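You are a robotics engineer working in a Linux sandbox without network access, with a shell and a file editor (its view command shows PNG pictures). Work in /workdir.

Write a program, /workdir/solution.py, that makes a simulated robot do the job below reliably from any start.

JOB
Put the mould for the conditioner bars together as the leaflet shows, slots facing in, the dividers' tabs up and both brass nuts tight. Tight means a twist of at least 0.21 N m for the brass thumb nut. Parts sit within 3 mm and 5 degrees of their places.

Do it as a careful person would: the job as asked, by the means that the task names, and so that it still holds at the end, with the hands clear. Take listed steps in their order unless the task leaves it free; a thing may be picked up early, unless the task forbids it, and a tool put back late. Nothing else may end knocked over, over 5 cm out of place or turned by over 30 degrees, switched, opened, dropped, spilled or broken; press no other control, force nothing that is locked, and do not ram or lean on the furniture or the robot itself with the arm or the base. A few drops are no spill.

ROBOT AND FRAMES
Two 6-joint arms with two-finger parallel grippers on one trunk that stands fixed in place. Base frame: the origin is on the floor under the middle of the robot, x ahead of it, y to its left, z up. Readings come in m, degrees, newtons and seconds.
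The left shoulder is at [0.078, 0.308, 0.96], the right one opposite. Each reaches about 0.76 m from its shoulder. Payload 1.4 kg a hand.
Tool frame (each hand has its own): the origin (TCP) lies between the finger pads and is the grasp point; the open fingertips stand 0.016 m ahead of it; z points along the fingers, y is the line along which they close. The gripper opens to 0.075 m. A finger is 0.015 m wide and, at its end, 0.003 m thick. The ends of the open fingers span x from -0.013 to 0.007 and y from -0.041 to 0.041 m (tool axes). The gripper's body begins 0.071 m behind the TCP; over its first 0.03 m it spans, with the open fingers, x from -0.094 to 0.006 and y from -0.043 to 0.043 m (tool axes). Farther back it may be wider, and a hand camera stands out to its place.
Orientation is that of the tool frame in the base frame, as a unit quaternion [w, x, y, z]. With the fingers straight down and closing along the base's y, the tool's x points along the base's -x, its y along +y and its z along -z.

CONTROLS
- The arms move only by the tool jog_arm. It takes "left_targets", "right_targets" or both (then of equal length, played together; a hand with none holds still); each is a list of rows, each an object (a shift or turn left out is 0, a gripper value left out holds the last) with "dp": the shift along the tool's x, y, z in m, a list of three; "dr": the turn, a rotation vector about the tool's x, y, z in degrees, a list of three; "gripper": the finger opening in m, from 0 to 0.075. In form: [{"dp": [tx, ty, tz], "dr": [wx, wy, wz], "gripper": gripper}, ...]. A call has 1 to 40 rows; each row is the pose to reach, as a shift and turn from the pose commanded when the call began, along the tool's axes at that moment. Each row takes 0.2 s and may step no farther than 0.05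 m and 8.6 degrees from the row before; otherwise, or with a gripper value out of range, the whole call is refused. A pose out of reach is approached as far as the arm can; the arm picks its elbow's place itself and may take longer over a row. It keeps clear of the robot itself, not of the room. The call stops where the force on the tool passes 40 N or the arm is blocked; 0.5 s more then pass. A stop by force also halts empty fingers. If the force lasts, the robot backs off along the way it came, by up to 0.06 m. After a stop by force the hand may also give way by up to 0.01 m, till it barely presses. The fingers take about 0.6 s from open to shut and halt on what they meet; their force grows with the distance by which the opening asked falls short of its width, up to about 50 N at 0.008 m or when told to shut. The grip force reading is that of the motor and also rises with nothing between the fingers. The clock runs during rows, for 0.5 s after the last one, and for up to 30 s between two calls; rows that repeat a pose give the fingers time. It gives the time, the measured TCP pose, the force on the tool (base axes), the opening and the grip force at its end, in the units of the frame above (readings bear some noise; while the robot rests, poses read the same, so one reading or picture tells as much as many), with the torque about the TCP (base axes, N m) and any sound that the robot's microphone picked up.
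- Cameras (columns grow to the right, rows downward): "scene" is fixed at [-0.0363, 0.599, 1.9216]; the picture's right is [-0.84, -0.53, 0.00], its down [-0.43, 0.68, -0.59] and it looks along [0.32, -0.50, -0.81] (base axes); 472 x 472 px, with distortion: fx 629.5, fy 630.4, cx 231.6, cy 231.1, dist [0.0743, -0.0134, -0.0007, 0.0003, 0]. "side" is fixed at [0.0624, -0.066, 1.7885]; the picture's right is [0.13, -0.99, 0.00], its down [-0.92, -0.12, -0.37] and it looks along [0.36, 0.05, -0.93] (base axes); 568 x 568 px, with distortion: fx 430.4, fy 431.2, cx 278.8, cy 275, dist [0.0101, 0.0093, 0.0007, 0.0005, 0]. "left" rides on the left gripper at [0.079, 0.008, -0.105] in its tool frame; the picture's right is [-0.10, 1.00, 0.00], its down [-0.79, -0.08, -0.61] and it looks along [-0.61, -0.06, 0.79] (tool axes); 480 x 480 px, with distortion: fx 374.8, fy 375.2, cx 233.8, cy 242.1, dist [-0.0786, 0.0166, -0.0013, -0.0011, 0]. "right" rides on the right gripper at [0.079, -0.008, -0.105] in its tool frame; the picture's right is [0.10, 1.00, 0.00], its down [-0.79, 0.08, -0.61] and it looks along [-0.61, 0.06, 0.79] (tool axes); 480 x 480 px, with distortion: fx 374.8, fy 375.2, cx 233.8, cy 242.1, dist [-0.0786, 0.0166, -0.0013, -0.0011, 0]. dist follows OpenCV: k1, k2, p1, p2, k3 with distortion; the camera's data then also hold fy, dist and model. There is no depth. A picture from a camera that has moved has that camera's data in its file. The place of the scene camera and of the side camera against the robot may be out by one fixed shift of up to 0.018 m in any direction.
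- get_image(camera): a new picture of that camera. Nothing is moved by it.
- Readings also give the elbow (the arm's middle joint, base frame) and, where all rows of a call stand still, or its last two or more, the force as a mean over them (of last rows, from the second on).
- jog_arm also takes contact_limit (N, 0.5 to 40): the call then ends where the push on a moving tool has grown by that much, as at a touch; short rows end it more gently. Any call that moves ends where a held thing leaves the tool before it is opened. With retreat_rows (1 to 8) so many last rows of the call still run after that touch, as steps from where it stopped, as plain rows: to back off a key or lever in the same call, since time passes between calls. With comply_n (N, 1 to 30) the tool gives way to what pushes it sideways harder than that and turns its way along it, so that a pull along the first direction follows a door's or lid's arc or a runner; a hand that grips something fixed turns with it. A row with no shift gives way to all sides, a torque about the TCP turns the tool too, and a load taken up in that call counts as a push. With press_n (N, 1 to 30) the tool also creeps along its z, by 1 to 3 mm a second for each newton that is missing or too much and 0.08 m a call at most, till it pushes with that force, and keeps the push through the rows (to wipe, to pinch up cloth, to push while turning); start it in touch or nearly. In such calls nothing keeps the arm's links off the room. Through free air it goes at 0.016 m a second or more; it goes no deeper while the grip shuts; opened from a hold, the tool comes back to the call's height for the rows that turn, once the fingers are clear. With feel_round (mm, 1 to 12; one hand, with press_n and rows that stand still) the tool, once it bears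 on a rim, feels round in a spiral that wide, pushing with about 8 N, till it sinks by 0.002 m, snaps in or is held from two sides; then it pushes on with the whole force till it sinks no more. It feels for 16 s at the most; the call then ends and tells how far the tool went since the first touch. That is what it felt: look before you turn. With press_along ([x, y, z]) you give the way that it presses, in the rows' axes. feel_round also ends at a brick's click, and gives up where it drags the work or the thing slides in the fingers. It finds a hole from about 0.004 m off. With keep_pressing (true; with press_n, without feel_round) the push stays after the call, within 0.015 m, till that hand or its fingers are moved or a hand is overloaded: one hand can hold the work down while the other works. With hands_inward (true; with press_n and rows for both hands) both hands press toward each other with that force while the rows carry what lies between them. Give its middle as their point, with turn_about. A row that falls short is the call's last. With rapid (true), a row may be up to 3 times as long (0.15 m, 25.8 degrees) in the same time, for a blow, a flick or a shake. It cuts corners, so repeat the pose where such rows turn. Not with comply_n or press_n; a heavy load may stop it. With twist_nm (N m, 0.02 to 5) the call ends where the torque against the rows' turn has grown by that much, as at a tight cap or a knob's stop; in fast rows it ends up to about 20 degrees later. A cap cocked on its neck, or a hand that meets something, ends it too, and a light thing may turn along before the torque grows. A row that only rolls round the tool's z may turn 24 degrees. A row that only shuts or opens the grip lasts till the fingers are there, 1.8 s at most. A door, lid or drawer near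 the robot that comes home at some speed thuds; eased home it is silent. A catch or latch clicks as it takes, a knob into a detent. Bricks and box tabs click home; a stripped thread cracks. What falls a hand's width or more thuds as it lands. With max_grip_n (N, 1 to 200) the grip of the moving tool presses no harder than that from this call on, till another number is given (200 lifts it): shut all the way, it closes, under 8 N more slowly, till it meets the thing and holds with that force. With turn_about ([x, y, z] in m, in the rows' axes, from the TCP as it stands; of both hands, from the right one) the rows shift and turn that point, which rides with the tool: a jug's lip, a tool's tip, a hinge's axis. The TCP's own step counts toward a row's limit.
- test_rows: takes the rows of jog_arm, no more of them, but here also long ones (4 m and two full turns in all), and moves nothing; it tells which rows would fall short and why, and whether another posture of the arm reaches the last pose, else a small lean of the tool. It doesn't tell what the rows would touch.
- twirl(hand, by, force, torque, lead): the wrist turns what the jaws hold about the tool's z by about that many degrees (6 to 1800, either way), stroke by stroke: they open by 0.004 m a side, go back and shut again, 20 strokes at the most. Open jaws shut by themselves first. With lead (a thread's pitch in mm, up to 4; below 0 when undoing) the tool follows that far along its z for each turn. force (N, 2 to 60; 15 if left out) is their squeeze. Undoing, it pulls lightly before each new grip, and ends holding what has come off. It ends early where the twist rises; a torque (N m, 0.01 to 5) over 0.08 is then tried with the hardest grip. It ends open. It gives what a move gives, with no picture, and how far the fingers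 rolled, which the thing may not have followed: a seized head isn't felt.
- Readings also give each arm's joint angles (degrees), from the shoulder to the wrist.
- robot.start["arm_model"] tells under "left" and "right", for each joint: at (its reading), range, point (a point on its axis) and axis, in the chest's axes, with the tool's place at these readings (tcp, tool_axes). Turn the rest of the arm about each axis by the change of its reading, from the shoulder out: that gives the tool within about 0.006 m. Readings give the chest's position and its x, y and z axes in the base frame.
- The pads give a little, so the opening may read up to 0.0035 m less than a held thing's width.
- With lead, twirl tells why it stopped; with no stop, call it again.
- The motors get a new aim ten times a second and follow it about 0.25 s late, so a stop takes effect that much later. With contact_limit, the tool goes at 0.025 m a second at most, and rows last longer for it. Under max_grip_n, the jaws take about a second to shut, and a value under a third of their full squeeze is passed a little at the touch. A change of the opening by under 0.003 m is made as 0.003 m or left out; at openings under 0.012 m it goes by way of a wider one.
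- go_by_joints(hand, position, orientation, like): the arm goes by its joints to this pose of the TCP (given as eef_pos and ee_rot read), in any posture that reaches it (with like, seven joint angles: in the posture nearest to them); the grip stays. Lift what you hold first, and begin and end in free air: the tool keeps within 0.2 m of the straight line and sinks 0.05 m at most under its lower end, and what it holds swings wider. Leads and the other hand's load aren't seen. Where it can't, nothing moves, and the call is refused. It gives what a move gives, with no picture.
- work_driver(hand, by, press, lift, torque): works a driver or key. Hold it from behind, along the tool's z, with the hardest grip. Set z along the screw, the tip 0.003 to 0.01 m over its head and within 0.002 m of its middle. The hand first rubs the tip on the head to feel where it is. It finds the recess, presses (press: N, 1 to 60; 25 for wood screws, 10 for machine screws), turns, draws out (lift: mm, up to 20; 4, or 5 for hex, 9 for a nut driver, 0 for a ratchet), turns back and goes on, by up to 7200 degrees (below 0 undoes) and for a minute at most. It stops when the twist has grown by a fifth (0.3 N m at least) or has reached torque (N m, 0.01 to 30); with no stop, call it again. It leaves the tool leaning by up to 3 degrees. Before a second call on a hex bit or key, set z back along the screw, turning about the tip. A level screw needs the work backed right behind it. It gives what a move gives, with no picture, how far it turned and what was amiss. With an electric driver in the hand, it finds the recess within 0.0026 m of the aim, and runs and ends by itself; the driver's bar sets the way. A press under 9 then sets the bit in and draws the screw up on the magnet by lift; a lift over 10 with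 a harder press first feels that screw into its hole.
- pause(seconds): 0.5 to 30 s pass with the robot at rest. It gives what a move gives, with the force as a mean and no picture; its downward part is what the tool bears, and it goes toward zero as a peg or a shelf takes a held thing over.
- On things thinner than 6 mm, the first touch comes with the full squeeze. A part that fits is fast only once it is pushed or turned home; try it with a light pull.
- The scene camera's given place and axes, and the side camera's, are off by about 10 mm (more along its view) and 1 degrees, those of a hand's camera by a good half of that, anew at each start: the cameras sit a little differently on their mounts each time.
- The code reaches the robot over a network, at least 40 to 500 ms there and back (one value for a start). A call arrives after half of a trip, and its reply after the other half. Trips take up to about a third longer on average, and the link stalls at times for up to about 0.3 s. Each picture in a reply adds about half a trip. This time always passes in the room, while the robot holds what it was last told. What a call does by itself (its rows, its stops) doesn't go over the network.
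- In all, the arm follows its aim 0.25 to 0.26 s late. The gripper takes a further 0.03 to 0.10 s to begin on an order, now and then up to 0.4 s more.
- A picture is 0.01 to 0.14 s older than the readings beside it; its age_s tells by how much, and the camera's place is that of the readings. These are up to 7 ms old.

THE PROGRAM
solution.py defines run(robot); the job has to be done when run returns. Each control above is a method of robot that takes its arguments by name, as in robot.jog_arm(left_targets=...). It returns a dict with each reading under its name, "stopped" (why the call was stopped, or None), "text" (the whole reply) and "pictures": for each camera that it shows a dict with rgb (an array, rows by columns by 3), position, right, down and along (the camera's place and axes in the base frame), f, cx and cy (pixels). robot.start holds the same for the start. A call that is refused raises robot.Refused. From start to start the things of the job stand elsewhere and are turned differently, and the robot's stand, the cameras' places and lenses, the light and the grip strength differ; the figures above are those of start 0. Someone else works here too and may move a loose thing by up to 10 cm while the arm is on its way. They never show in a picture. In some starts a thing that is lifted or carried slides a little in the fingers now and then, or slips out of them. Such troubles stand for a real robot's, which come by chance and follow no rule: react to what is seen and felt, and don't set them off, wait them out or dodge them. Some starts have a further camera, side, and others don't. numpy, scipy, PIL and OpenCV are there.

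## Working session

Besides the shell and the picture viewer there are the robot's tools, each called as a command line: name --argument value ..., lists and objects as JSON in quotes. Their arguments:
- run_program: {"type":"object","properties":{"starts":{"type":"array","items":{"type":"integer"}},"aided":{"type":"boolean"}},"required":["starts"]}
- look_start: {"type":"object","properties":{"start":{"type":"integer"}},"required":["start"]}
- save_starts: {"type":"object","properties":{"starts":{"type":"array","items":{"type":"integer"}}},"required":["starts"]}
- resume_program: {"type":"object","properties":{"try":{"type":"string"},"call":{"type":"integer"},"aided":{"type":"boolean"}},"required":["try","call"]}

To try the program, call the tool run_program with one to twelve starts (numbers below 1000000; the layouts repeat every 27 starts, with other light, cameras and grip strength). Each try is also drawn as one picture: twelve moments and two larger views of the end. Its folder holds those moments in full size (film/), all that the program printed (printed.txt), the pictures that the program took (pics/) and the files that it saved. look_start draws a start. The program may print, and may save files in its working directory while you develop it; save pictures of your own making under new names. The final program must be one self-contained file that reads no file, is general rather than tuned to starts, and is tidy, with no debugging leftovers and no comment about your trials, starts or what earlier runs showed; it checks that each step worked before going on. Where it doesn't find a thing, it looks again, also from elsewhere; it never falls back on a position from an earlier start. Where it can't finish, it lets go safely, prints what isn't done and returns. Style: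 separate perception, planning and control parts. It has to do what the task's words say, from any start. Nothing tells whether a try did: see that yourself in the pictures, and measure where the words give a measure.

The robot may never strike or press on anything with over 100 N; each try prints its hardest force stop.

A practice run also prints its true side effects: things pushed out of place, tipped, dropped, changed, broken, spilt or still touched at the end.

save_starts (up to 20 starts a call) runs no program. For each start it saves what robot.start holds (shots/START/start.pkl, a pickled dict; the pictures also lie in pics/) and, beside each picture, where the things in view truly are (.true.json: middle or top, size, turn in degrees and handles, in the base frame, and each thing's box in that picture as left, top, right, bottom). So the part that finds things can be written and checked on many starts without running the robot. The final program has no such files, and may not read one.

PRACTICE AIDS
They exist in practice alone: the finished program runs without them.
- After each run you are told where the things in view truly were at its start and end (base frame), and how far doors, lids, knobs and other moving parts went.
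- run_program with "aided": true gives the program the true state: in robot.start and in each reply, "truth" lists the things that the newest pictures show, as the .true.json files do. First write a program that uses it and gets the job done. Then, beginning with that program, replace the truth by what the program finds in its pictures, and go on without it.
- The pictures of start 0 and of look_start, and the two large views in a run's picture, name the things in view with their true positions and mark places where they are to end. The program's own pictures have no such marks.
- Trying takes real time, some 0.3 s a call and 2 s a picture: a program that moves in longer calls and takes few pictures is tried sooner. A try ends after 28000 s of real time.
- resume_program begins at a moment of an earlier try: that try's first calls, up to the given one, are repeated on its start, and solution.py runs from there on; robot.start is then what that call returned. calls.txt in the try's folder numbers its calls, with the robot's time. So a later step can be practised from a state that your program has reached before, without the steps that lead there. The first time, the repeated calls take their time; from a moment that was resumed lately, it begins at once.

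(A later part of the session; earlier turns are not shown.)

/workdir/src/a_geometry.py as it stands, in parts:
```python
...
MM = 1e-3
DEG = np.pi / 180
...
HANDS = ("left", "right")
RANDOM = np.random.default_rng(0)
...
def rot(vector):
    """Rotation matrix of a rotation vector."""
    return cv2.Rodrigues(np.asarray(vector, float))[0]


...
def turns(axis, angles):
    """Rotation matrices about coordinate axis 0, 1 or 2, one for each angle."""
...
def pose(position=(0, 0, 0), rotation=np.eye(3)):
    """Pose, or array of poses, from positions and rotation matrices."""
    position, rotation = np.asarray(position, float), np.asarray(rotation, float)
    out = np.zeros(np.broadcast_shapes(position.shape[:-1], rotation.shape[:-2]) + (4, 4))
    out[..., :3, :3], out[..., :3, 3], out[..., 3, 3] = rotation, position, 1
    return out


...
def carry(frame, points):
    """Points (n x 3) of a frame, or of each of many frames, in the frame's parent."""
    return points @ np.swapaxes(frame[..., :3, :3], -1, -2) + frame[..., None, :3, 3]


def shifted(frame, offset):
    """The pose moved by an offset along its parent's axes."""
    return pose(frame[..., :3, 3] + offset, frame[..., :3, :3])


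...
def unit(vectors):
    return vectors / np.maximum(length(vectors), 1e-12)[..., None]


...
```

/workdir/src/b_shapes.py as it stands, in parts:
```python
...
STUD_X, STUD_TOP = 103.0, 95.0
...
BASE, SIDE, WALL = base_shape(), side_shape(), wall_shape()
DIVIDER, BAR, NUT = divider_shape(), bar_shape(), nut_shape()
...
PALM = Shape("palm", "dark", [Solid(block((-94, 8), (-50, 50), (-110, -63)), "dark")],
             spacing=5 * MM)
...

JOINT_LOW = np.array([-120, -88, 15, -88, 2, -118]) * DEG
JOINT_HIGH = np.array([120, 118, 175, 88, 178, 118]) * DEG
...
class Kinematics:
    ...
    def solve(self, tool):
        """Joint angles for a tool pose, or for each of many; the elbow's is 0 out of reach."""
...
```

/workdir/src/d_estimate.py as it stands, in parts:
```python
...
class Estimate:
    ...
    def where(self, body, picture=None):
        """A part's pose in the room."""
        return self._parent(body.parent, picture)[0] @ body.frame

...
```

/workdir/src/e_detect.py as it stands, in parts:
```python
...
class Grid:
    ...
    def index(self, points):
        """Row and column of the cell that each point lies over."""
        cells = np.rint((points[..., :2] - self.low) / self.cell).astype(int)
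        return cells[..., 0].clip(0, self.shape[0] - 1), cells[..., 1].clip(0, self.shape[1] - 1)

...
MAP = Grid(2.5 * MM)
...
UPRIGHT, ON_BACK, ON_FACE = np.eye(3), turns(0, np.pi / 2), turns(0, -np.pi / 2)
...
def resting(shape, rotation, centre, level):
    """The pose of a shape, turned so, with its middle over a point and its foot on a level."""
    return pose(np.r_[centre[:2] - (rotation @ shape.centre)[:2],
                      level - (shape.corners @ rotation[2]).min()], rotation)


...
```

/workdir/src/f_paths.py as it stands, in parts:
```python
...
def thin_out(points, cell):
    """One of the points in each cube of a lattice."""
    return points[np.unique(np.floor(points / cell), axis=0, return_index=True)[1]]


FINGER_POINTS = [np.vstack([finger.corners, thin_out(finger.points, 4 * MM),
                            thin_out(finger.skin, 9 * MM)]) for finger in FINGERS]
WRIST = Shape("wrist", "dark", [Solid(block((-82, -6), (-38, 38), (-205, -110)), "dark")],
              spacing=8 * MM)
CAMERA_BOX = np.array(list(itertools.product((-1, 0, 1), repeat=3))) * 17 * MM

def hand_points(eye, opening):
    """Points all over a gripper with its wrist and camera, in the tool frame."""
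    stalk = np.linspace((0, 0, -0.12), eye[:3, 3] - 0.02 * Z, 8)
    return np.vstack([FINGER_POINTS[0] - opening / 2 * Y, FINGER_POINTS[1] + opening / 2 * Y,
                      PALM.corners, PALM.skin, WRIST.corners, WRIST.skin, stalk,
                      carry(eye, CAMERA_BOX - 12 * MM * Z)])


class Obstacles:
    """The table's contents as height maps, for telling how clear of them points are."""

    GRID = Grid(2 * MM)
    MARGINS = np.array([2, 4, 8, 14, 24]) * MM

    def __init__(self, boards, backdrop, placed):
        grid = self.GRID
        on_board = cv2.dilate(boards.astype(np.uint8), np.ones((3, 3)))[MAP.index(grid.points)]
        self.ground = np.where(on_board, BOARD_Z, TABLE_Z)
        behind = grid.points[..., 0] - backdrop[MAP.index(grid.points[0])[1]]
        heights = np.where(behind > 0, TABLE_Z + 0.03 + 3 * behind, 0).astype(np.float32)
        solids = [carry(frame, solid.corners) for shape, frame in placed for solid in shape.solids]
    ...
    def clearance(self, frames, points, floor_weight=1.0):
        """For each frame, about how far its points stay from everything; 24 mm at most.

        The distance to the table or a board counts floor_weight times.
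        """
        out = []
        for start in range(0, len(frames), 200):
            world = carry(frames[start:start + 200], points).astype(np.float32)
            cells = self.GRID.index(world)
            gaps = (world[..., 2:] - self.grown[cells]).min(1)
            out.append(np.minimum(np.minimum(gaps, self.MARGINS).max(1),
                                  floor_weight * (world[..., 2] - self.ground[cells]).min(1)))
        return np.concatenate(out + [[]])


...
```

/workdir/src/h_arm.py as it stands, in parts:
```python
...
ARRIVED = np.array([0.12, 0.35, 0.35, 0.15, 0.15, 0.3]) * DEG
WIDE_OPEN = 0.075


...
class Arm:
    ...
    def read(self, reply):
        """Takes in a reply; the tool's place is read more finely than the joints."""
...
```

```bash
cd /workdir && cat > src/g_grasps.py <<'E'
# ======================================================================================
# Planning: grasps and regrasps
# ======================================================================================

APPROACH = 0.045            # the hand comes in along its own axis from this far back
OPEN_MARGIN, RELEASE_MARGIN = 0.024, 0.009
REGRASP_COST = 3.0
LEANS = np.array([0, 10, -10, 20, -20, 30, -30, 38, -38, 46, -46]) * DEG


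@dataclass(eq=False)
class Grasp:
    tool: np.ndarray        # the tool's pose in the shape's frame
    contact: np.ndarray     # the point between the fingers, in the shape's frame
    width: float
    cost: float


def grasp_family(contacts, closings, approaches, pitches, tips, width, cost=0.0):
    """Grasps that pivot about the closing line; tips is how far the fingers reach past it (mm)."""
    family = []
    for contact, closing, approach, pitch, tip in itertools.product(
            contacts, closings, approaches, pitches, tips):
        contact = np.array(contact) * MM
        along = rot(closing * pitch * DEG) @ approach
        tool = pose(contact + (tip - 16) * MM * along,
                    np.column_stack([np.cross(closing, along), closing, along]))
        awkward = 0.25 * (pitch / 45) ** 2 + 6 * abs(contact[0]) + 0.02 * (max(tips) - tip)
        family.append(Grasp(tool, contact, width * MM, cost + awkward))
    return family


PITCHES, FLAT_PITCHES = range(-40, 41, 10), (-30, 0, 30)
GRASPS = {
    BASE: grasp_family([(STUD_X, 0, 48)], [Y], [-Z], PITCHES, [10], 8),
    SIDE: (grasp_family([(x, 0, 42) for x in (-36, -12, 12, 36)], [Y, -Y], [-Z], PITCHES, [13], 14)
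           + grasp_family([(x, 0, 27.5) for x in (-30, 0, 30)], [Z, -Z], [Y, -Y], FLAT_PITCHES, [4], 55)),
    WALL: (grasp_family([(0, 0, 38)], [Y], [-Z], PITCHES, [11], 10)
           + grasp_family([(0, 0, 18)], [X, -X], [Y], FLAT_PITCHES, [2], 67)),
    DIVIDER: (grasp_family([(0, 0, 58)], [Y], [-Z], PITCHES, [12], 3)
              + grasp_family([(0, 0, 22)], [X, -X], [Y], [0], [1], 67)),
    BAR: grasp_family([(0, 0, 5)], [Y], [-Z, Z], PITCHES, [7, 4], 34),
    NUT: grasp_family([(0, 0, 14)], [Y], [-Z], range(-180, 180, 15), [9, 5], 28),
}
# Turns that leave a shape as it was.
SYMMETRIES = {shape: pose(rotation=turns(2, np.arange(count) * 2 * np.pi / count))
              for shape, count in ((BASE, 1), (SIDE, 1), (WALL, 2), (DIVIDER, 2), (BAR, 2), (NUT, 24))}


def posture_cost(kinematics, tools):
    """A small cost that grows near the joints' limits, and is infinite beyond them."""
    joints = kinematics.solve(tools)
    room = np.minimum(kinematics.room(joints), joints[..., 2] - JOINT_LOW[2])
    return np.where(room > 3 * DEG, 0.8 * np.exp(-room.clip(0) / (9 * DEG)), np.inf)


def backed_off(tools, distance=APPROACH):
    return shifted(tools, -distance * tools[..., :3, 2])


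def leaned(tools, pivots, angles):
    """Tool poses swung about level lines, through the pivots, that cross the closing line."""
    axes = unit(np.cross(Z, tools[..., :3, 1]))
    swing = Rotation.from_rotvec((axes * angles[..., None]).reshape(-1, 3)).as_matrix()
    return pose(pivots, swing.reshape(tools.shape[:-2] + (3, 3))) @ shifted(tools, -pivots)


def opening_for(grasp, margin, lean=0.0):
    return min(grasp.width + margin + 0.03 * abs(np.sin(lean)), WIDE_OPEN)


@dataclass
class Hold:
    """A hand on a part: the part's pose, the grasp, and how the hand leans as it takes it."""
    hand: str
    frame: np.ndarray
    grasp: Grasp
    lean: float = 0.0
    opening: float = WIDE_OPEN

    @property
    def tool(self):
        return leaned(self.frame @ self.grasp.tool, carry(self.frame, self.grasp.contact[None])[0],
                      np.array(self.lean))


class Holds:
    """The cost of every grasp, by either hand, on a shape at each of some poses.

    The hand must be able to rise from there by the given height. A part that is gripped
    with a lean swings into line with the fingers.
    """

    def __init__(self, arms, obstacles, shape, frames, rise, margins, leans=LEANS[:1], grasps=None):
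        self.grasps = grasps or GRASPS[shape]
        self.ways = list(itertools.product(range(len(SYMMETRIES[shape])), leans, margins))
        self.frames = frames[:, None] @ SYMMETRIES[shape]
        table = np.array([[self._costs(arms[hand], obstacles, grasp, rise) for grasp in self.grasps]
                          for hand in HANDS]).reshape(2 * len(self.grasps), len(frames), -1)
        self.costs, self.choice = table.min(2).T, table.argmin(2).T

    def _costs(self, arm, obstacles, grasp, rise):
        variants, leans, margins = (np.array(column) for column in zip(*self.ways))
        frames = self.frames[:, variants]
        tools = frames @ grasp.tool
        costs = grasp.cost + 0.9 * abs(leans) + 20 * (margins.max() - margins) + 0 * tools[..., 0, 0]
        if leans.any():
            tools = leaned(tools, carry(frames, grasp.contact[None])[..., 0, :], leans)
        costs[tools[..., 2, 2] > -0.45] = np.inf
        for offset in (lambda t: t, backed_off, lambda t: shifted(t, rise * Z)):
            live = np.isfinite(costs)
            costs[live] += posture_cost(arm.kinematics, offset(tools[live])) / 2
        openings = np.array([opening_for(grasp, margin, lean) for _, lean, margin in self.ways])
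        for opening in np.unique(openings):
            live = np.isfinite(costs) & (openings == opening)
            if live.any():
                points = hand_points(arm.eye, opening, coarse=len(frames) > 20)
                clearance = obstacles.clearance(tools[live], points, floor_weight=5)
                costs[live] += np.where(clearance >= 0, np.exp(-clearance.clip(0) / (3 * MM)), np.inf)
        return costs

    def hold(self, place, state):
        hand, grasp = HANDS[state // len(self.grasps)], self.grasps[state % len(self.grasps)]
        variant, lean, margin = self.ways[self.choice[place, state]]
        return Hold(hand, self.frames[place, variant], grasp, lean, opening_for(grasp, margin, lean))


def squared_up(shape, frame):
    """A round part's pose, turned about its axis until its y axis lies level."""
    if shape is not NUT:
        return frame
    return frame @ pose(rotation=turns(2, np.arctan2(frame[2, 1], frame[2, 0])))


def free_rests(shape, obstacles, table, count=900):
    """Random poses in which a shape would rest firmly on one level, clear of everything."""
    rotations = [UPRIGHT] + ([turns(1, np.pi / 2)] if shape is NUT else [])
    spots = MAP.points[table & (MAP.points[..., 0] < 0.68)]
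    frames = []
    for spot in spots[RANDOM.integers(len(spots), size=4 * count)]:
        rotation = turns(2, RANDOM.uniform(0, 2 * np.pi)) @ rotations[RANDOM.integers(len(rotations))]
        frames.append(resting(shape, rotation, spot, obstacles.ground[obstacles.GRID.index(spot)]))
    frames = np.array(frames)
    points = thin_out(shape.points, 12 * MM)
    around = carry(frames, (points - shape.centre) * (1 + 0.012 / (shape.high - shape.centre))
                   + shape.centre)
    flat = (np.ptp(obstacles.ground[obstacles.GRID.index(around)], axis=1) == 0) & table[
        MAP.index(around)].all(1)
    frames = frames[flat]
    return frames[obstacles.clearance(frames, points, floor_weight=0) >= 14 * MM][:count]


def plan_transfer(start, goal, stopovers):
    """The first move of the cheapest way from start to goal, as the holds at its two ends.

    stopovers is called for the holds at places where the part could be regrasped.
    Gives (taking, leaving, the index of the goal or None), or None if there is no way.
    """
    first, last = start.costs[0], goal.costs.min(0)
    if (first + last).min() < REGRASP_COST + 1.5:
        middle, through = None, np.full((1, len(last)), np.inf)
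    else:
        middle, remaining = stopovers(), last
        for _ in range(4):
            onward = REGRASP_COST + (middle.costs + remaining).min(1, keepdims=True)
            through = middle.costs + onward
            remaining = np.minimum(last, through.min(0))
    totals = first + np.minimum(last, through.min(0))
    state = totals.argmin()
    if not np.isfinite(totals[state]):
        return None
    if last[state] <= through[:, state].min():
        place = goal.costs[:, state].argmin()
        return start.hold(0, state), goal.hold(place, state), place
    return start.hold(0, state), middle.hold(through[:, state].argmin(), state), None
E
python3 - <<'E'
s=open('/workdir/src/f_paths.py').read()
a=s.index("def hand_points");b=s.index("class Obstacles")
s=s[:a]+'''def hand_points(eye, opening, coarse=False):
    """Points all over a gripper with its wrist and camera, in the tool frame."""
    stalk = np.linspace((0, 0, -0.12), eye[:3, 3] - 0.02 * Z, 8)
    body = np.vstack([PALM.corners, PALM.skin, WRIST.corners, WRIST.skin, stalk,
                      carry(eye, CAMERA_BOX - 12 * MM * Z)])
    fingers = [points + s * opening / 2 * Y for points, s in zip(FINGER_POINTS, (-1, 1))]
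    if coarse:
        return np.vstack([thin_out(body, 45 * MM)] + [points[:20] for points in fingers]
                         + [thin_out(points, 18 * MM) for points in fingers])
    return np.vstack([body] + fingers)


'''+s[b:]
s=s.replace("MARGINS = np.array([2, 4, 8, 14, 24]) * MM","MARGINS = np.array([0, 2, 4, 8, 14, 24]) * MM")
s=s.replace('''        The distance to the table or a board counts floor_weight times.
''','''        The distance to the table or a board counts floor_weight times, or not at all for 0.
''')
s=s.replace('''            out.append(np.minimum(np.minimum(gaps, self.MARGINS).max(1),
                                  floor_weight * (world[..., 2] - self.ground[cells]).min(1)))
''','''            floor = floor_weight * (world[..., 2] - self.ground[cells]).min(1) if floor_weight else 1
            out.append(np.minimum(np.minimum(gaps, self.MARGINS).max(1), floor))
''')
s=s.replace("FINGER_POINTS = [","WIDE_OPEN = 0.075\nFINGER_POINTS = [")
s+='''

def polar_posture(kinematics, slew, radius, height, tilt, roll):
    """Joint angles that put the tool at a place around its shoulder; angles in degrees."""
    bearing = turns(2, kinematics.sign * slew * DEG)
    rotation = (bearing @ turns(1, -tilt * DEG) @ np.diag([-1.0, 1, -1])
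                @ turns(2, kinematics.sign * roll * DEG))
    return kinematics.solve(pose(kinematics.origin * (1, 1, 0) + bearing @ X * radius + height * Z,
                                 rotation))


PARKING = (-40, 0.30, 0.96, 0, -30)
SURVEY = [(-24, 0.31, 0.95, 0, 0), (-22, 0.44, 0.94, 8, 0), (-24, 0.57, 0.94, 30, -95),
          (16, 0.57, 0.94, 26, -80), (4, 0.46, 0.94, 10, 10), (-2, 0.57, 0.94, 28, 90),
          (42, 0.58, 0.94, 30, 95), (52, 0.44, 0.93, 3, 70), (36, 0.45, 0.94, 10, 0),
          (44, 0.33, 0.95, 0, 10), (26, 0.30, 0.92, 12, -20), (5, 0.30, 0.95, 0, 0)]
'''
open('/workdir/src/f_paths.py','w').write(s)
s=open('/workdir/src/b_shapes.py').read()
s=s.replace("JOINT_LOW = np.array([-120, -88, 15,","JOINT_LOW = np.array([-120, -88, 25,")
open('/workdir/src/b_shapes.py','w').write(s)
E
cat v/t6.txt
```

```text
start 3 base 6.5 side 4.3 end wall 1.5 divider 3.7 clamp bar 2.9 nut 5.1 
  base      m0.50 [-0.2 -2.   0.8] yaw 0.3 tilt 0/0
start 5 base 8.3 side 19.4 end wall 1.4 divider 3.6 clamp bar 2.6 nut 4.5 
  base      m0.46 [2.  0.4 0.9] yaw 1.0 tilt 0/0
start 8 base 9.3 side 4.2 end wall 1.5 divider 3.3 clamp bar 2.6 nut 4.4 
  base      m0.51 [0.6 0.3 0.7] yaw 0.7 tilt 0/0
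start 10 base 9.2 side 4.1 end wall 1.4 divider 3.4 clamp bar 3.3 nut 4.7 
  base      m0.47 [0.7 1.7 0.8] yaw 0.2 tilt 0/0
start 12 base 5.5 side 3.6 end wall 1.5 divider 3.0 clamp bar 2.5 nut 4.6 
  base      m0.58 [ 1.3 -0.8  0.6] yaw 0.4 tilt 0/0
start 13 base 6.1 side 14.7 end wall 1.4 divider 2.9 clamp bar 2.5 nut 4.4 
  base      m0.52 [ 0.1 -0.9  0.9] yaw 0.5 tilt 0/0
start 14 base 7.6 side 10.6 end wall 1.4 divider 3.2 clamp bar 2.8 nut 4.5 
  base      m0.55 [-0.3 -0.5  0.4] yaw -0.3 tilt 0/0
start 17 base 5.9 side 3.2 end wall 1.3 divider 3.2 clamp bar 2.9 nut 5.2 
  base      m0.55 [-1.4 -0.7  0.6] yaw 0.6 tilt 0/0
start 18 base 8.9 side 4.1 end wall 1.3 divider 3.5 clamp bar 3.8 nut 4.5 
  base      m0.48 [ 1.1 -1.   0.6] yaw 0.6 tilt 0/0
  clamp bar m0.62 [-0.1  3.2 -3.8] yaw 1.5 tilt 5/15
start 20 base 6.4 side 4.6 end wall 1.5 divider 3.9 clamp bar 3.2 nut 4.9 
  base      m0.52 [ 1.4 -0.3  0.7] yaw 0.2 tilt 0/0
start 25 base 6.5 side 4.5 end wall 1.5 divider 3.7 clamp bar 3.1 nut 5.0 
  base      m0.50 [0.6 1.8 0.5] yaw 0.4 tilt 0/0
start 26 base 6.1 side 5.0 end wall 1.5 divider 6.3 clamp bar 2.9 nut 5.0 
  base      m0.52 [-0.3 -1.2  0.4] yaw 0.4 tilt 0/0
  missing [('pink divider', [0.376, -0.537, 0.783], 0)]
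```

```bash
cd /workdir && ls -la . src exp && wc -l src/*.py && cat src/a_geometry.py src/b_shapes.py
```

```text
.:
total 228
drwxr-xr-x  9 agent agent  4096 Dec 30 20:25 .
drwxr-xr-x 22 root  root   4096 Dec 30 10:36 ..
-rw-r--r--  1 agent agent  2993 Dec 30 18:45 bench.py
-rw-r--r--  1 agent agent   319 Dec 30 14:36 build.py
-rw-r--r--  1 agent agent  1455 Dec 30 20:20 dev.py
drwxr-xr-x  2 agent agent  4096 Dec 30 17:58 exp
-rw-r--r--  1 agent agent  2396 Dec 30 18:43 geo.py
-rw-r--r--  1 agent agent   320 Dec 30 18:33 lib.py
drwxr-xr-x  2 agent agent  4096 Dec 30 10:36 pics
drwxr-xr-x 24 agent agent  4096 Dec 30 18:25 runs
drwxr-xr-x 29 agent agent  4096 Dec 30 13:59 shots
-rw-r--r--  1 agent agent 73336 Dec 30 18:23 solution.py
drwxr-xr-x  2 agent agent  4096 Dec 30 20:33 src
drwxr-xr-x  3 agent agent  4096 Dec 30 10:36 start0
-rw-r--r--  1 agent agent  1398 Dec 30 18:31 sv.py
-rw-r--r--  1 agent agent   757 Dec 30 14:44 t1.py
-rw-r--r--  1 agent agent   521 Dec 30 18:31 t10.py
-rw-r--r--  1 agent agent  1300 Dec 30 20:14 t11.py
-rw-r--r--  1 agent agent   420 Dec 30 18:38 t12.py
-rw-r--r--  1 agent agent   162 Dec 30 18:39 t13.py
-rw-r--r--  1 agent agent   348 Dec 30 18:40 t14.py
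-rw-r--r--  1 agent agent   875 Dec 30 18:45 t15.py
-rw-r--r--  1 agent agent  1651 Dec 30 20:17 t16.py
-rw-r--r--  1 agent agent  1198 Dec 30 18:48 t17.py
-rw-r--r--  1 agent agent   577 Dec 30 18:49 t18.py
-rw-r--r--  1 agent agent  1161 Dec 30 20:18 t19.py
-rw-r--r--  1 agent agent  2415 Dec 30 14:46 t2.py
-rw-r--r--  1 agent agent  1672 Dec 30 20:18 t20.py
-rw-r--r--  1 agent agent   519 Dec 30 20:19 t21.py
-rw-r--r--  1 agent agent   656 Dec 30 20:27 t22.py
-rw-r--r--  1 agent agent  1237 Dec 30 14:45 t3.py
-rw-r--r--  1 agent agent   933 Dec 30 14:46 t4.py
-rw-r--r--  1 agent agent  1630 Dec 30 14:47 t5.py
-rw-r--r--  1 agent agent   674 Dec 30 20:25 t6.py
-rw-r--r--  1 agent agent  1034 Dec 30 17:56 t7.py
-rw-r--r--  1 agent agent  1463 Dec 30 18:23 t8.py
-rw-r--r--  1 agent agent  1190 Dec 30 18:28 t9.py
drwxr-xr-x  2 agent agent  4096 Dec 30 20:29 v

exp:
total 100
drwxr-xr-x 2 agent agent  4096 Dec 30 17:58 .
drwxr-xr-x 9 agent agent  4096 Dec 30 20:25 ..
-rw-r--r-- 1 agent agent   312 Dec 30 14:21 B9.pkl
-rw-r--r-- 1 agent agent  2129 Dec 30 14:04 base0.py
-rw-r--r-- 1 agent agent  1155 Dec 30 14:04 e1.py
-rw-r--r-- 1 agent agent  1529 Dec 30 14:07 e2.py
-rw-r--r-- 1 agent agent   937 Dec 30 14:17 e3.py
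-rw-r--r-- 1 agent agent  1925 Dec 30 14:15 fitarm.py
-rw-r--r-- 1 agent agent  5541 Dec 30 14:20 fitfinger.py
-rw-r--r-- 1 agent agent  1676 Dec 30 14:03 kin0.py
-rw-r--r-- 1 agent agent  1096 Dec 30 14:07 kin1.py
-rw-r--r-- 1 agent agent   906 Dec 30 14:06 mont.py
-rw-r--r-- 1 agent agent  3742 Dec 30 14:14 sfm.py
-rw-r--r-- 1 agent agent 28138 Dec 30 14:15 sfm9.pkl
-rw-r--r-- 1 agent agent  2310 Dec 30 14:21 tomo.py
-rw-r--r-- 1 agent agent  1192 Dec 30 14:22 tomo2.py
-rw-r--r-- 1 agent agent  1288 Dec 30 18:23 x1.py
-rw-r--r-- 1 agent agent   414 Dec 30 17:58 x_log.py

src:
total 108
drwxr-xr-x 2 agent agent  4096 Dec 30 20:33 .
drwxr-xr-x 9 agent agent  4096 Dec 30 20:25 ..
-rw-r--r-- 1 agent agent  3415 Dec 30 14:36 a_geometry.py
-rw-r--r-- 1 agent agent 13170 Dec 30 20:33 b_shapes.py
-rw-r--r-- 1 agent agent 19698 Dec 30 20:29 c_picture.py
-rw-r--r-- 1 agent agent 13355 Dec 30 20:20 d_estimate.py
-rw-r--r-- 1 agent agent 14440 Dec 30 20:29 e_detect.py
-rw-r--r-- 1 agent agent  7732 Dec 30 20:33 f_paths.py
-rw-r--r-- 1 agent agent  8419 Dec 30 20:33 g_grasps.py
-rw-r--r-- 1 agent agent  6797 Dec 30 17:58 h_arm.py
  103 src/a_geometry.py
  265 src/b_shapes.py
  400 src/c_picture.py
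  294 src/d_estimate.py
  283 src/e_detect.py
  156 src/f_paths.py
  175 src/g_grasps.py
  146 src/h_arm.py
 1822 total
"""Assembles the mould for the conditioner bars as its leaflet shows.

The file has four parts:
  models      the shapes of the parts and of the gripper, and the arm's kinematics;
  perception  fits those shapes to the hand cameras' pictures and keeps one joint
              estimate of the parts' poses and of the errors of arms and cameras;
  planning    picks a place for the base, grasps, regrasps and collision-free paths;
  control     moves the soft arms, and carries out and checks the leaflet's steps.
Lengths are in metres and angles in radians unless a name or comment says otherwise.
A pose is a 4 x 4 matrix.
"""
import itertools
from dataclasses import dataclass, field

import cv2
import numpy as np
from scipy.spatial import ConvexHull
from scipy.spatial.transform import Rotation

MM = 1e-3
DEG = np.pi / 180
X, Y, Z = np.eye(3)
HANDS = ("left", "right")
RANDOM = np.random.default_rng(0)


# ======================================================================================
# Models: geometry
# ======================================================================================

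def rot(vector):
    """Rotation matrix of a rotation vector."""
    return cv2.Rodrigues(np.asarray(vector, float))[0]


def rotvec(matrix):
    return Rotation.from_matrix(matrix[..., :3, :3]).as_rotvec()


def turns(axis, angles):
    """Rotation matrices about coordinate axis 0, 1 or 2, one for each angle."""
    angles = np.asarray(angles, float)
    i, j = (axis + 1) % 3, (axis + 2) % 3
    out = np.zeros(angles.shape + (3, 3))
    out[..., axis, axis] = 1
    out[..., i, i] = out[..., j, j] = np.cos(angles)
    out[..., j, i] = np.sin(angles)
    out[..., i, j] = -out[..., j, i]
    return out


def pose(position=(0, 0, 0), rotation=np.eye(3)):
    """Pose, or array of poses, from positions and rotation matrices."""
    position, rotation = np.asarray(position, float), np.asarray(rotation, float)
    out = np.zeros(np.broadcast_shapes(position.shape[:-1], rotation.shape[:-2]) + (4, 4))
    out[..., :3, :3], out[..., :3, 3], out[..., 3, 3] = rotation, position, 1
    return out


def inverse(frame):
    back = np.swapaxes(frame[..., :3, :3], -1, -2)
    return pose(-(back @ frame[..., :3, 3:])[..., 0], back)


def carry(frame, points):
    """Points (n x 3) of a frame, or of each of many frames, in the frame's parent."""
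    return points @ np.swapaxes(frame[..., :3, :3], -1, -2) + frame[..., None, :3, 3]


def shifted(frame, offset):
    """The pose moved by an offset along its parent's axes."""
    return pose(frame[..., :3, 3] + offset, frame[..., :3, :3])


def twisted(frame, twist):
    """The pose shifted, and turned about its origin, along its parent's axes."""
    return pose(frame[:3, 3] + twist[:3], rot(twist[3:]) @ frame[:3, :3])


def twist_between(start, end):
    """The twist that takes one pose to another."""
    return np.r_[end[:3, 3] - start[:3, 3], rotvec(end[:3, :3] @ start[:3, :3].T)]


def length(vectors):
    return np.linalg.norm(vectors, axis=-1)


def unit(vectors):
    return vectors / np.maximum(length(vectors), 1e-12)[..., None]


def skew(v):
    return np.array([[0, -v[2], v[1]], [v[2], 0, -v[0]], [-v[1], v[0], 0]])


def heading(frame):
    """Direction of a frame's x axis, seen from above."""
    return np.arctan2(frame[1, 0], frame[0, 0])


def wrap(angle, period=2 * np.pi):
    return (angle + period / 2) % period - period / 2
# ======================================================================================
# Models: shapes of the parts and of the gripper (their tables are in millimetres)
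# ======================================================================================

TABLE_Z = 0.740
BOARD_Z = 0.748

SLAB_TOP = 18.0
FLOOR_TOP = SLAB_TOP + 8.0
STUD_X, STUD_TOP = 103.0, 95.0
GROOVE_Y = 36.5
SIDE_HEIGHT = 55.0
SLOT_PITCH, WIDE_SLOT_X = 24.0, 75.5
NARROW_SLOT, WIDE_SLOT, SLOT_DEPTH = 3.6, 10.6, 4.7
BAR_THICK, LIP_DEPTH = 10.0, 9.0
COLLAR_HEIGHT, NUT_HEIGHT = 8.0, 20.0


class Solid:
    """A convex piece of a shape."""

    def __init__(self, corners_mm, material):
        self.corners = np.array(corners_mm, float) * MM
        self.material = material
        self.planes = np.unique(ConvexHull(self.corners).equations.round(7) + 0.0, axis=0)
        self.centre = (self.corners.min(0) + self.corners.max(0)) / 2
        self.radius = length(self.corners - self.centre).max()

    def depth(self, points):
        """Signed distance to the nearest face plane; negative inside."""
        return (points @ self.planes[:, :3].T + self.planes[:, 3]).max(-1)

    def edges(self):
        """Each edge as its two ends and the normals of the faces that meet in it."""
        on_face = abs(self.corners @ self.planes[:, :3].T + self.planes[:, 3]) < 1e-6
        for i, j in itertools.combinations(range(len(self.planes)), 2):
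            shared = self.corners[on_face[:, i] & on_face[:, j]]
            if len(shared) > 1:
                along = shared @ np.cross(self.planes[i, :3], self.planes[j, :3])
                yield (shared[along.argmin()], shared[along.argmax()],
                       self.planes[i, :3], self.planes[j, :3])

    def faces(self):
        """Each face as a fan of triangles."""
        return self.corners[ConvexHull(self.corners).simplices]


class Shape:
    """A union of solids, with points along its edges and on its faces.

    A hole is given as its centre, its radius and the sign of its face's normal along z.
    """

    def __init__(self, name, material, solids, holes=(), spacing=2 * MM):
        self.name, self.material, self.solids = name, material, solids
        self.corners = np.vstack([solid.corners for solid in solids])
        self.low, self.high = self.corners.min(0), self.corners.max(0)
        self.centre = (self.low + self.high) / 2
        self.radius = length(self.corners - self.centre).max()
        rows = [row for solid in solids for row in self._edge_points(solid, spacing)]
        for centre, radius, sign in holes:
            ring = turns(2, np.arange(0, 360, 20) * DEG)
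            rows.append(np.c_[(ring @ X * radius + centre) * MM, ring @ Y,
                              np.tile(sign * Z, (len(ring), 2))])
        self.points, self.tangents, self.normals_a, self.normals_b = np.split(
            np.vstack(rows), 4, axis=1)
        self.skin = self._skin_points(2 * spacing)

    def depth(self, points):
        return np.min([solid.depth(points) for solid in self.solids], axis=0)

    def _edge_points(self, solid, spacing):
        """Points on a solid's edges, without those where another solid continues it."""
        for start, end, normal_a, normal_b in solid.edges():
            count = int(length(end - start) / spacing + 0.3)
            if not count:
                continue
            points = start + np.outer((np.arange(count) + 0.5) / count, end - start)
            tangent = unit(end - start)
            angles = (np.arange(24) + 0.37) * 15 * DEG
            ring = 0.2 * MM * (np.outer(np.cos(angles), normal_a)
                               + np.outer(np.sin(angles), np.cross(tangent, normal_a)))
            around = points[:, None] + ring
            filled = (self.depth(around) < 0).sum(1)
            alike = np.any([other.depth(around) < 0 for other in self.solids
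                            if other.material == solid.material], axis=0).sum(1)
            own = (solid.depth(around) < 0).sum(1)
            keep = (filled < 24) & ((alike != 12) | (own == 12))
            yield np.c_[points, np.tile(np.r_[tangent, normal_a, normal_b], (count, 1))][keep]

    def _skin_points(self, spacing):
        """Points spread evenly over the outer faces."""
        triangles = np.vstack([solid.faces() for solid in self.solids])
        spans = triangles[:, 1:] - triangles[:, :1]
        areas = length(np.cross(spans[:, 0], spans[:, 1])) / 2
        count = int(areas.sum() / spacing ** 2) + 1
        chosen = np.searchsorted(np.cumsum(areas), (np.arange(count) + 0.5) / count * areas.sum())
        weights = np.outer(np.arange(count), [0.754877666, 0.569840291]) % 1
        weights = np.where(weights.sum(1, keepdims=True) > 1, 1 - weights, weights)
        points = triangles[chosen, 0] + np.einsum("nk,nkd->nd", weights, spans[chosen])
        return points[self.depth(points) > -0.01 * MM]


def block(xs, ys, zs):
    return list(itertools.product(xs, ys, zs))


def disc(radius, zs, x=0.0, facets=20):
    angles = np.arange(facets) * 2 * np.pi / facets
    return [(x + radius * np.cos(a), radius * np.sin(a), z) for a in angles for z in zs]


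def base_shape():
    """Origin on the table under the middle; x along the studs."""
    top = SLAB_TOP
    solids = [Solid(block((-130, 130), (-62, 62), (0, top)), "granite"),
              Solid(block((-121, 121), (-29, 29), (top, top + 5.3))
                    + block((-121, 121), (-27.6, 27.6), (FLOOR_TOP,)), "white")]
    for s in (-1, 1):
        solids += [
            Solid(block((-129.2, 129.2), (44 * s, 52.7 * s), (top, top + 8))
                  + block((-129.2, 129.2), (45.8 * s, 50.8 * s), (top + 11.2,)), "white"),
            Solid(block((121.2 * s, 129.2 * s), (-44, 44), (top, top + 8))
                  + block((123.4 * s, 127.3 * s), (-44, 44), (top + 11.2,)), "white"),
            Solid(disc(4, (FLOOR_TOP, STUD_TOP), STUD_X * s, 16), "steel")]
    return Shape("base", "granite", solids, spacing=3 * MM)


def side_shape():
    """Origin under the middle; x along its length; the slots open toward +y."""
    slots = ([(-WIDE_SLOT_X, WIDE_SLOT)] + [(k * SLOT_PITCH, NARROW_SLOT) for k in range(-2, 3)]
             + [(WIDE_SLOT_X, WIDE_SLOT)])
    bounds = [-120] + [x + s * width / 2 for x, width in slots for s in (-1, 1)] + [120]
    root = 7 - SLOT_DEPTH
    solids = [Solid(block((-120, 120), (-7, root), (0, SIDE_HEIGHT)), "brown")]
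    for low, high in zip(bounds[::2], bounds[1::2]):
        crown = (low + 1.2 * (low > -120), high - 1.2 * (high < 120))
        solids.append(Solid(block((low, high), (root, 7), (0, SIDE_HEIGHT - 3))
                            + block(crown, (root, 7), (SIDE_HEIGHT,)), "brown"))
    return Shape("side", "brown", solids)


def plate(half_thickness):
    faces = (-half_thickness, half_thickness)
    return block((-33.5, 33.5), faces, (2, 47)) + block((-31.5, 31.5), faces, (0,))


def wall_shape():
    """Origin under the middle; x along its width."""
    return Shape("end wall", "green", [Solid(plate(5), "green")])


def divider_shape():
    """Origin under the middle; x along its width; the tab points toward +z."""
    tab = block((-17, 17), (-1.5, 1.5), (47, 68)) + block((-14, 14), (-1.5, 1.5), (71,))
    return Shape("divider", "pink", [Solid(plate(1.5), "pink"), Solid(tab, "pink")])


def bar_shape():
    """Origin in the hole at the underside; x along its length; the lips point down."""
    solids = [Solid(block((-52.2, 52.2), (-17, 17), (0, BAR_THICK)), "dark")]
    for s in (-1, 1):
        solids.append(Solid(block((43.9 * s, 52.2 * s), (-17, 17), (-5.5, 0))
                            + block((45.8 * s, 50.2 * s), (-17, 17), (-LIP_DEPTH,)), "dark"))
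    return Shape("clamp bar", "dark", solids, [((0, 0, BAR_THICK), 4.7, 1), ((0, 0, 0), 4.7, -1)])


def nut_shape():
    """Origin under the collar; the head lies toward +z."""
    solids = [Solid(disc(14, (COLLAR_HEIGHT, NUT_HEIGHT), facets=24), "brass"),
              Solid(disc(8, (0, COLLAR_HEIGHT)), "brass")]
    return Shape("nut", "brass", solids, [((0, 0, NUT_HEIGHT), 4.1, 1), ((0, 0, 0), 4.1, -1)],
                 spacing=1.6 * MM)


BASE, SIDE, WALL = base_shape(), side_shape(), wall_shape()
DIVIDER, BAR, NUT = divider_shape(), bar_shape(), nut_shape()
HOLDER = Shape("holder", "board", [Solid(block((-30, 30), (2 * s, 7.5 * s), (0, 14)), "board")
                                   for s in (-1, 1)])

# The finger on the tool's +y side, with y counted from its gripping face.
# Its silhouette in the hand camera runs through these corners.
FINGER_OUTLINE = np.array([(-54.54, 2.32, -41.32), (-6.21, -0.42, 13.88), (6.25, 0.11, 14.48),
                           (8.42, 1.66, 12.23), (8.55, 6.41, -15.27), (7.7, 22.7, -52.0)])
FINGER_TIP = [(6.3, 0, 16.4), (8.4, 1.7, 14.2), (-6.2, 0, 16), (-6.2, 1.7, 14.2),
              (8.5, 6.4, -13.3), (6.3, 0, -13.3), (-31.8, 0.7, -13.3), (-31.8, 3, -13.3)]
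FINGER_ROOT = FINGER_TIP[4:] + [(7.4, 25, -55), (7.4, 25, -71), (6.3, 0, -71), (-68, 2, -55),
                                (-68, 2, -71), (-68, 8, -55), (-68, 8, -71)]
FINGERS = [Shape("finger", "dark", [Solid(np.array(piece) * (1, s, 1), "dark")
                                    for piece in (FINGER_TIP, FINGER_ROOT)]) for s in (-1, 1)]
PALM = Shape("palm", "dark", [Solid(block((-94, 8), (-50, 50), (-110, -63)), "dark")],
             spacing=5 * MM)


# ======================================================================================
# Models: kinematics of an arm
# ======================================================================================

JOINT_LOW = np.array([-120, -88, 25, -88, 2, -118]) * DEG
JOINT_HIGH = np.array([120, 118, 175, 88, 178, 118]) * DEG
UPPER_ARM, FOREARM, WRIST_LINK = 0.264, np.array([0.245, 0, 0.06]), 0.074
TCP_FROM_WRIST = np.array([0.044, 0, 0.1662])
TOOL_AXES = np.array([[0, 0, 1.0], [0, 1, 0], [-1, 0, 0]])
# The weights, in N, of upper arm, forearm, wrist and hand that each joint bears.
LINK_WEIGHTS = np.array([12.0, 10, 5, 7]) * (np.arange(6)[:, None] <= (1, 2, 3, 5))


class Kinematics:
    """One arm; the left one is the mirror image of the right one."""

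    def __init__(self, hand):
        self.sign = 1.0 if hand == "right" else -1.0
        self.origin = np.array([0.06, -0.3 * self.sign, 0.96])
        self.limits = np.array([JOINT_LOW, JOINT_HIGH])

    def chain(self, q):
        """The tool's pose, and each joint's axis and a point on it."""
        s = self.sign
        slew = turns(2, s * q[..., 0])
        upper = slew @ turns(1, q[..., 1])
        fore = upper @ turns(1, q[..., 2] - np.pi / 2)
        link = fore @ turns(1, q[..., 3])
        hand = link @ turns(2, -s * (q[..., 4] - np.pi / 2)) @ turns(0, s * q[..., 5]) @ TOOL_AXES
        shoulder = self.origin + 0.02 * slew[..., 0]
        elbow = shoulder + UPPER_ARM * upper[..., 2]
        pitch = elbow + fore @ FOREARM
        wrist = pitch + WRIST_LINK * link[..., 0]
        axes = [s * slew[..., 2], slew[..., 1], slew[..., 1], slew[..., 1],
                -s * link[..., 2], s * hand[..., 2]]
        points = [self.origin + 0 * shoulder, shoulder, elbow, pitch, wrist, wrist]
        return pose(wrist + hand @ TCP_FROM_WRIST, hand), np.stack(axes, -2), np.stack(points, -2)

    def tool(self, q):
        return self.chain(q)[0]

    def solve(self, tool):
        """Joint angles for a tool pose, or for each of many; the elbow's is 0 out of reach."""
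        wrist = tool[..., :3, 3] - tool[..., :3, :3] @ TCP_FROM_WRIST - self.origin
        slew = np.arctan2(wrist[..., 1], wrist[..., 0])
        local = turns(2, -slew) @ tool[..., :3, :3]
        pitch = np.arctan2(-local[..., 2, 2], local[..., 0, 2])
        swing = np.arcsin(np.clip(local[..., 1, 2], -1, 1))
        x = length(wrist[..., :2]) - 0.02 - WRIST_LINK * np.cos(pitch)
        z = wrist[..., 2] + WRIST_LINK * np.sin(pitch)
        l1, l2, crank = UPPER_ARM, length(FOREARM), np.arctan2(FOREARM[2], FOREARM[0])
        cosine = (x * x + z * z - l1 * l1 - l2 * l2) / (2 * l1 * l2)
        bend = np.arccos(np.clip(cosine, -1, 1))
        shoulder = np.arctan2(x, z) - np.arctan2(l2 * np.sin(bend), l1 + l2 * np.cos(bend))
        elbow = bend + crank
        roll = turns(2, -swing) @ turns(1, -pitch) @ local
        return np.stack([self.sign * slew, shoulder, np.where(cosine < 1, elbow, 0),
                         pitch - shoulder - elbow + np.pi / 2, np.pi / 2 - self.sign * swing,
                         self.sign * np.arctan2(roll[..., 2, 1], roll[..., 1, 1])], -1)

    def gravity_torque(self, q):
        """Rough torque of the links' weight about each joint, in N m."""
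        tool, axes, points = self.chain(q)
        centres = np.array([(points[1] + points[2]) / 2, (points[2] + points[3]) / 2, points[4],
                            0.55 * points[4] + 0.45 * tool[:3, 3]])
        levers = LINK_WEIGHTS @ centres - LINK_WEIGHTS.sum(1, keepdims=True) * points
        return axes[:, 1] * levers[:, 0] - axes[:, 0] * levers[:, 1]

    def room(self, q):
        """Distance to the nearest joint limit; negative outside."""
        return np.minimum(q - self.limits[0], self.limits[1] - q).min(-1)
```

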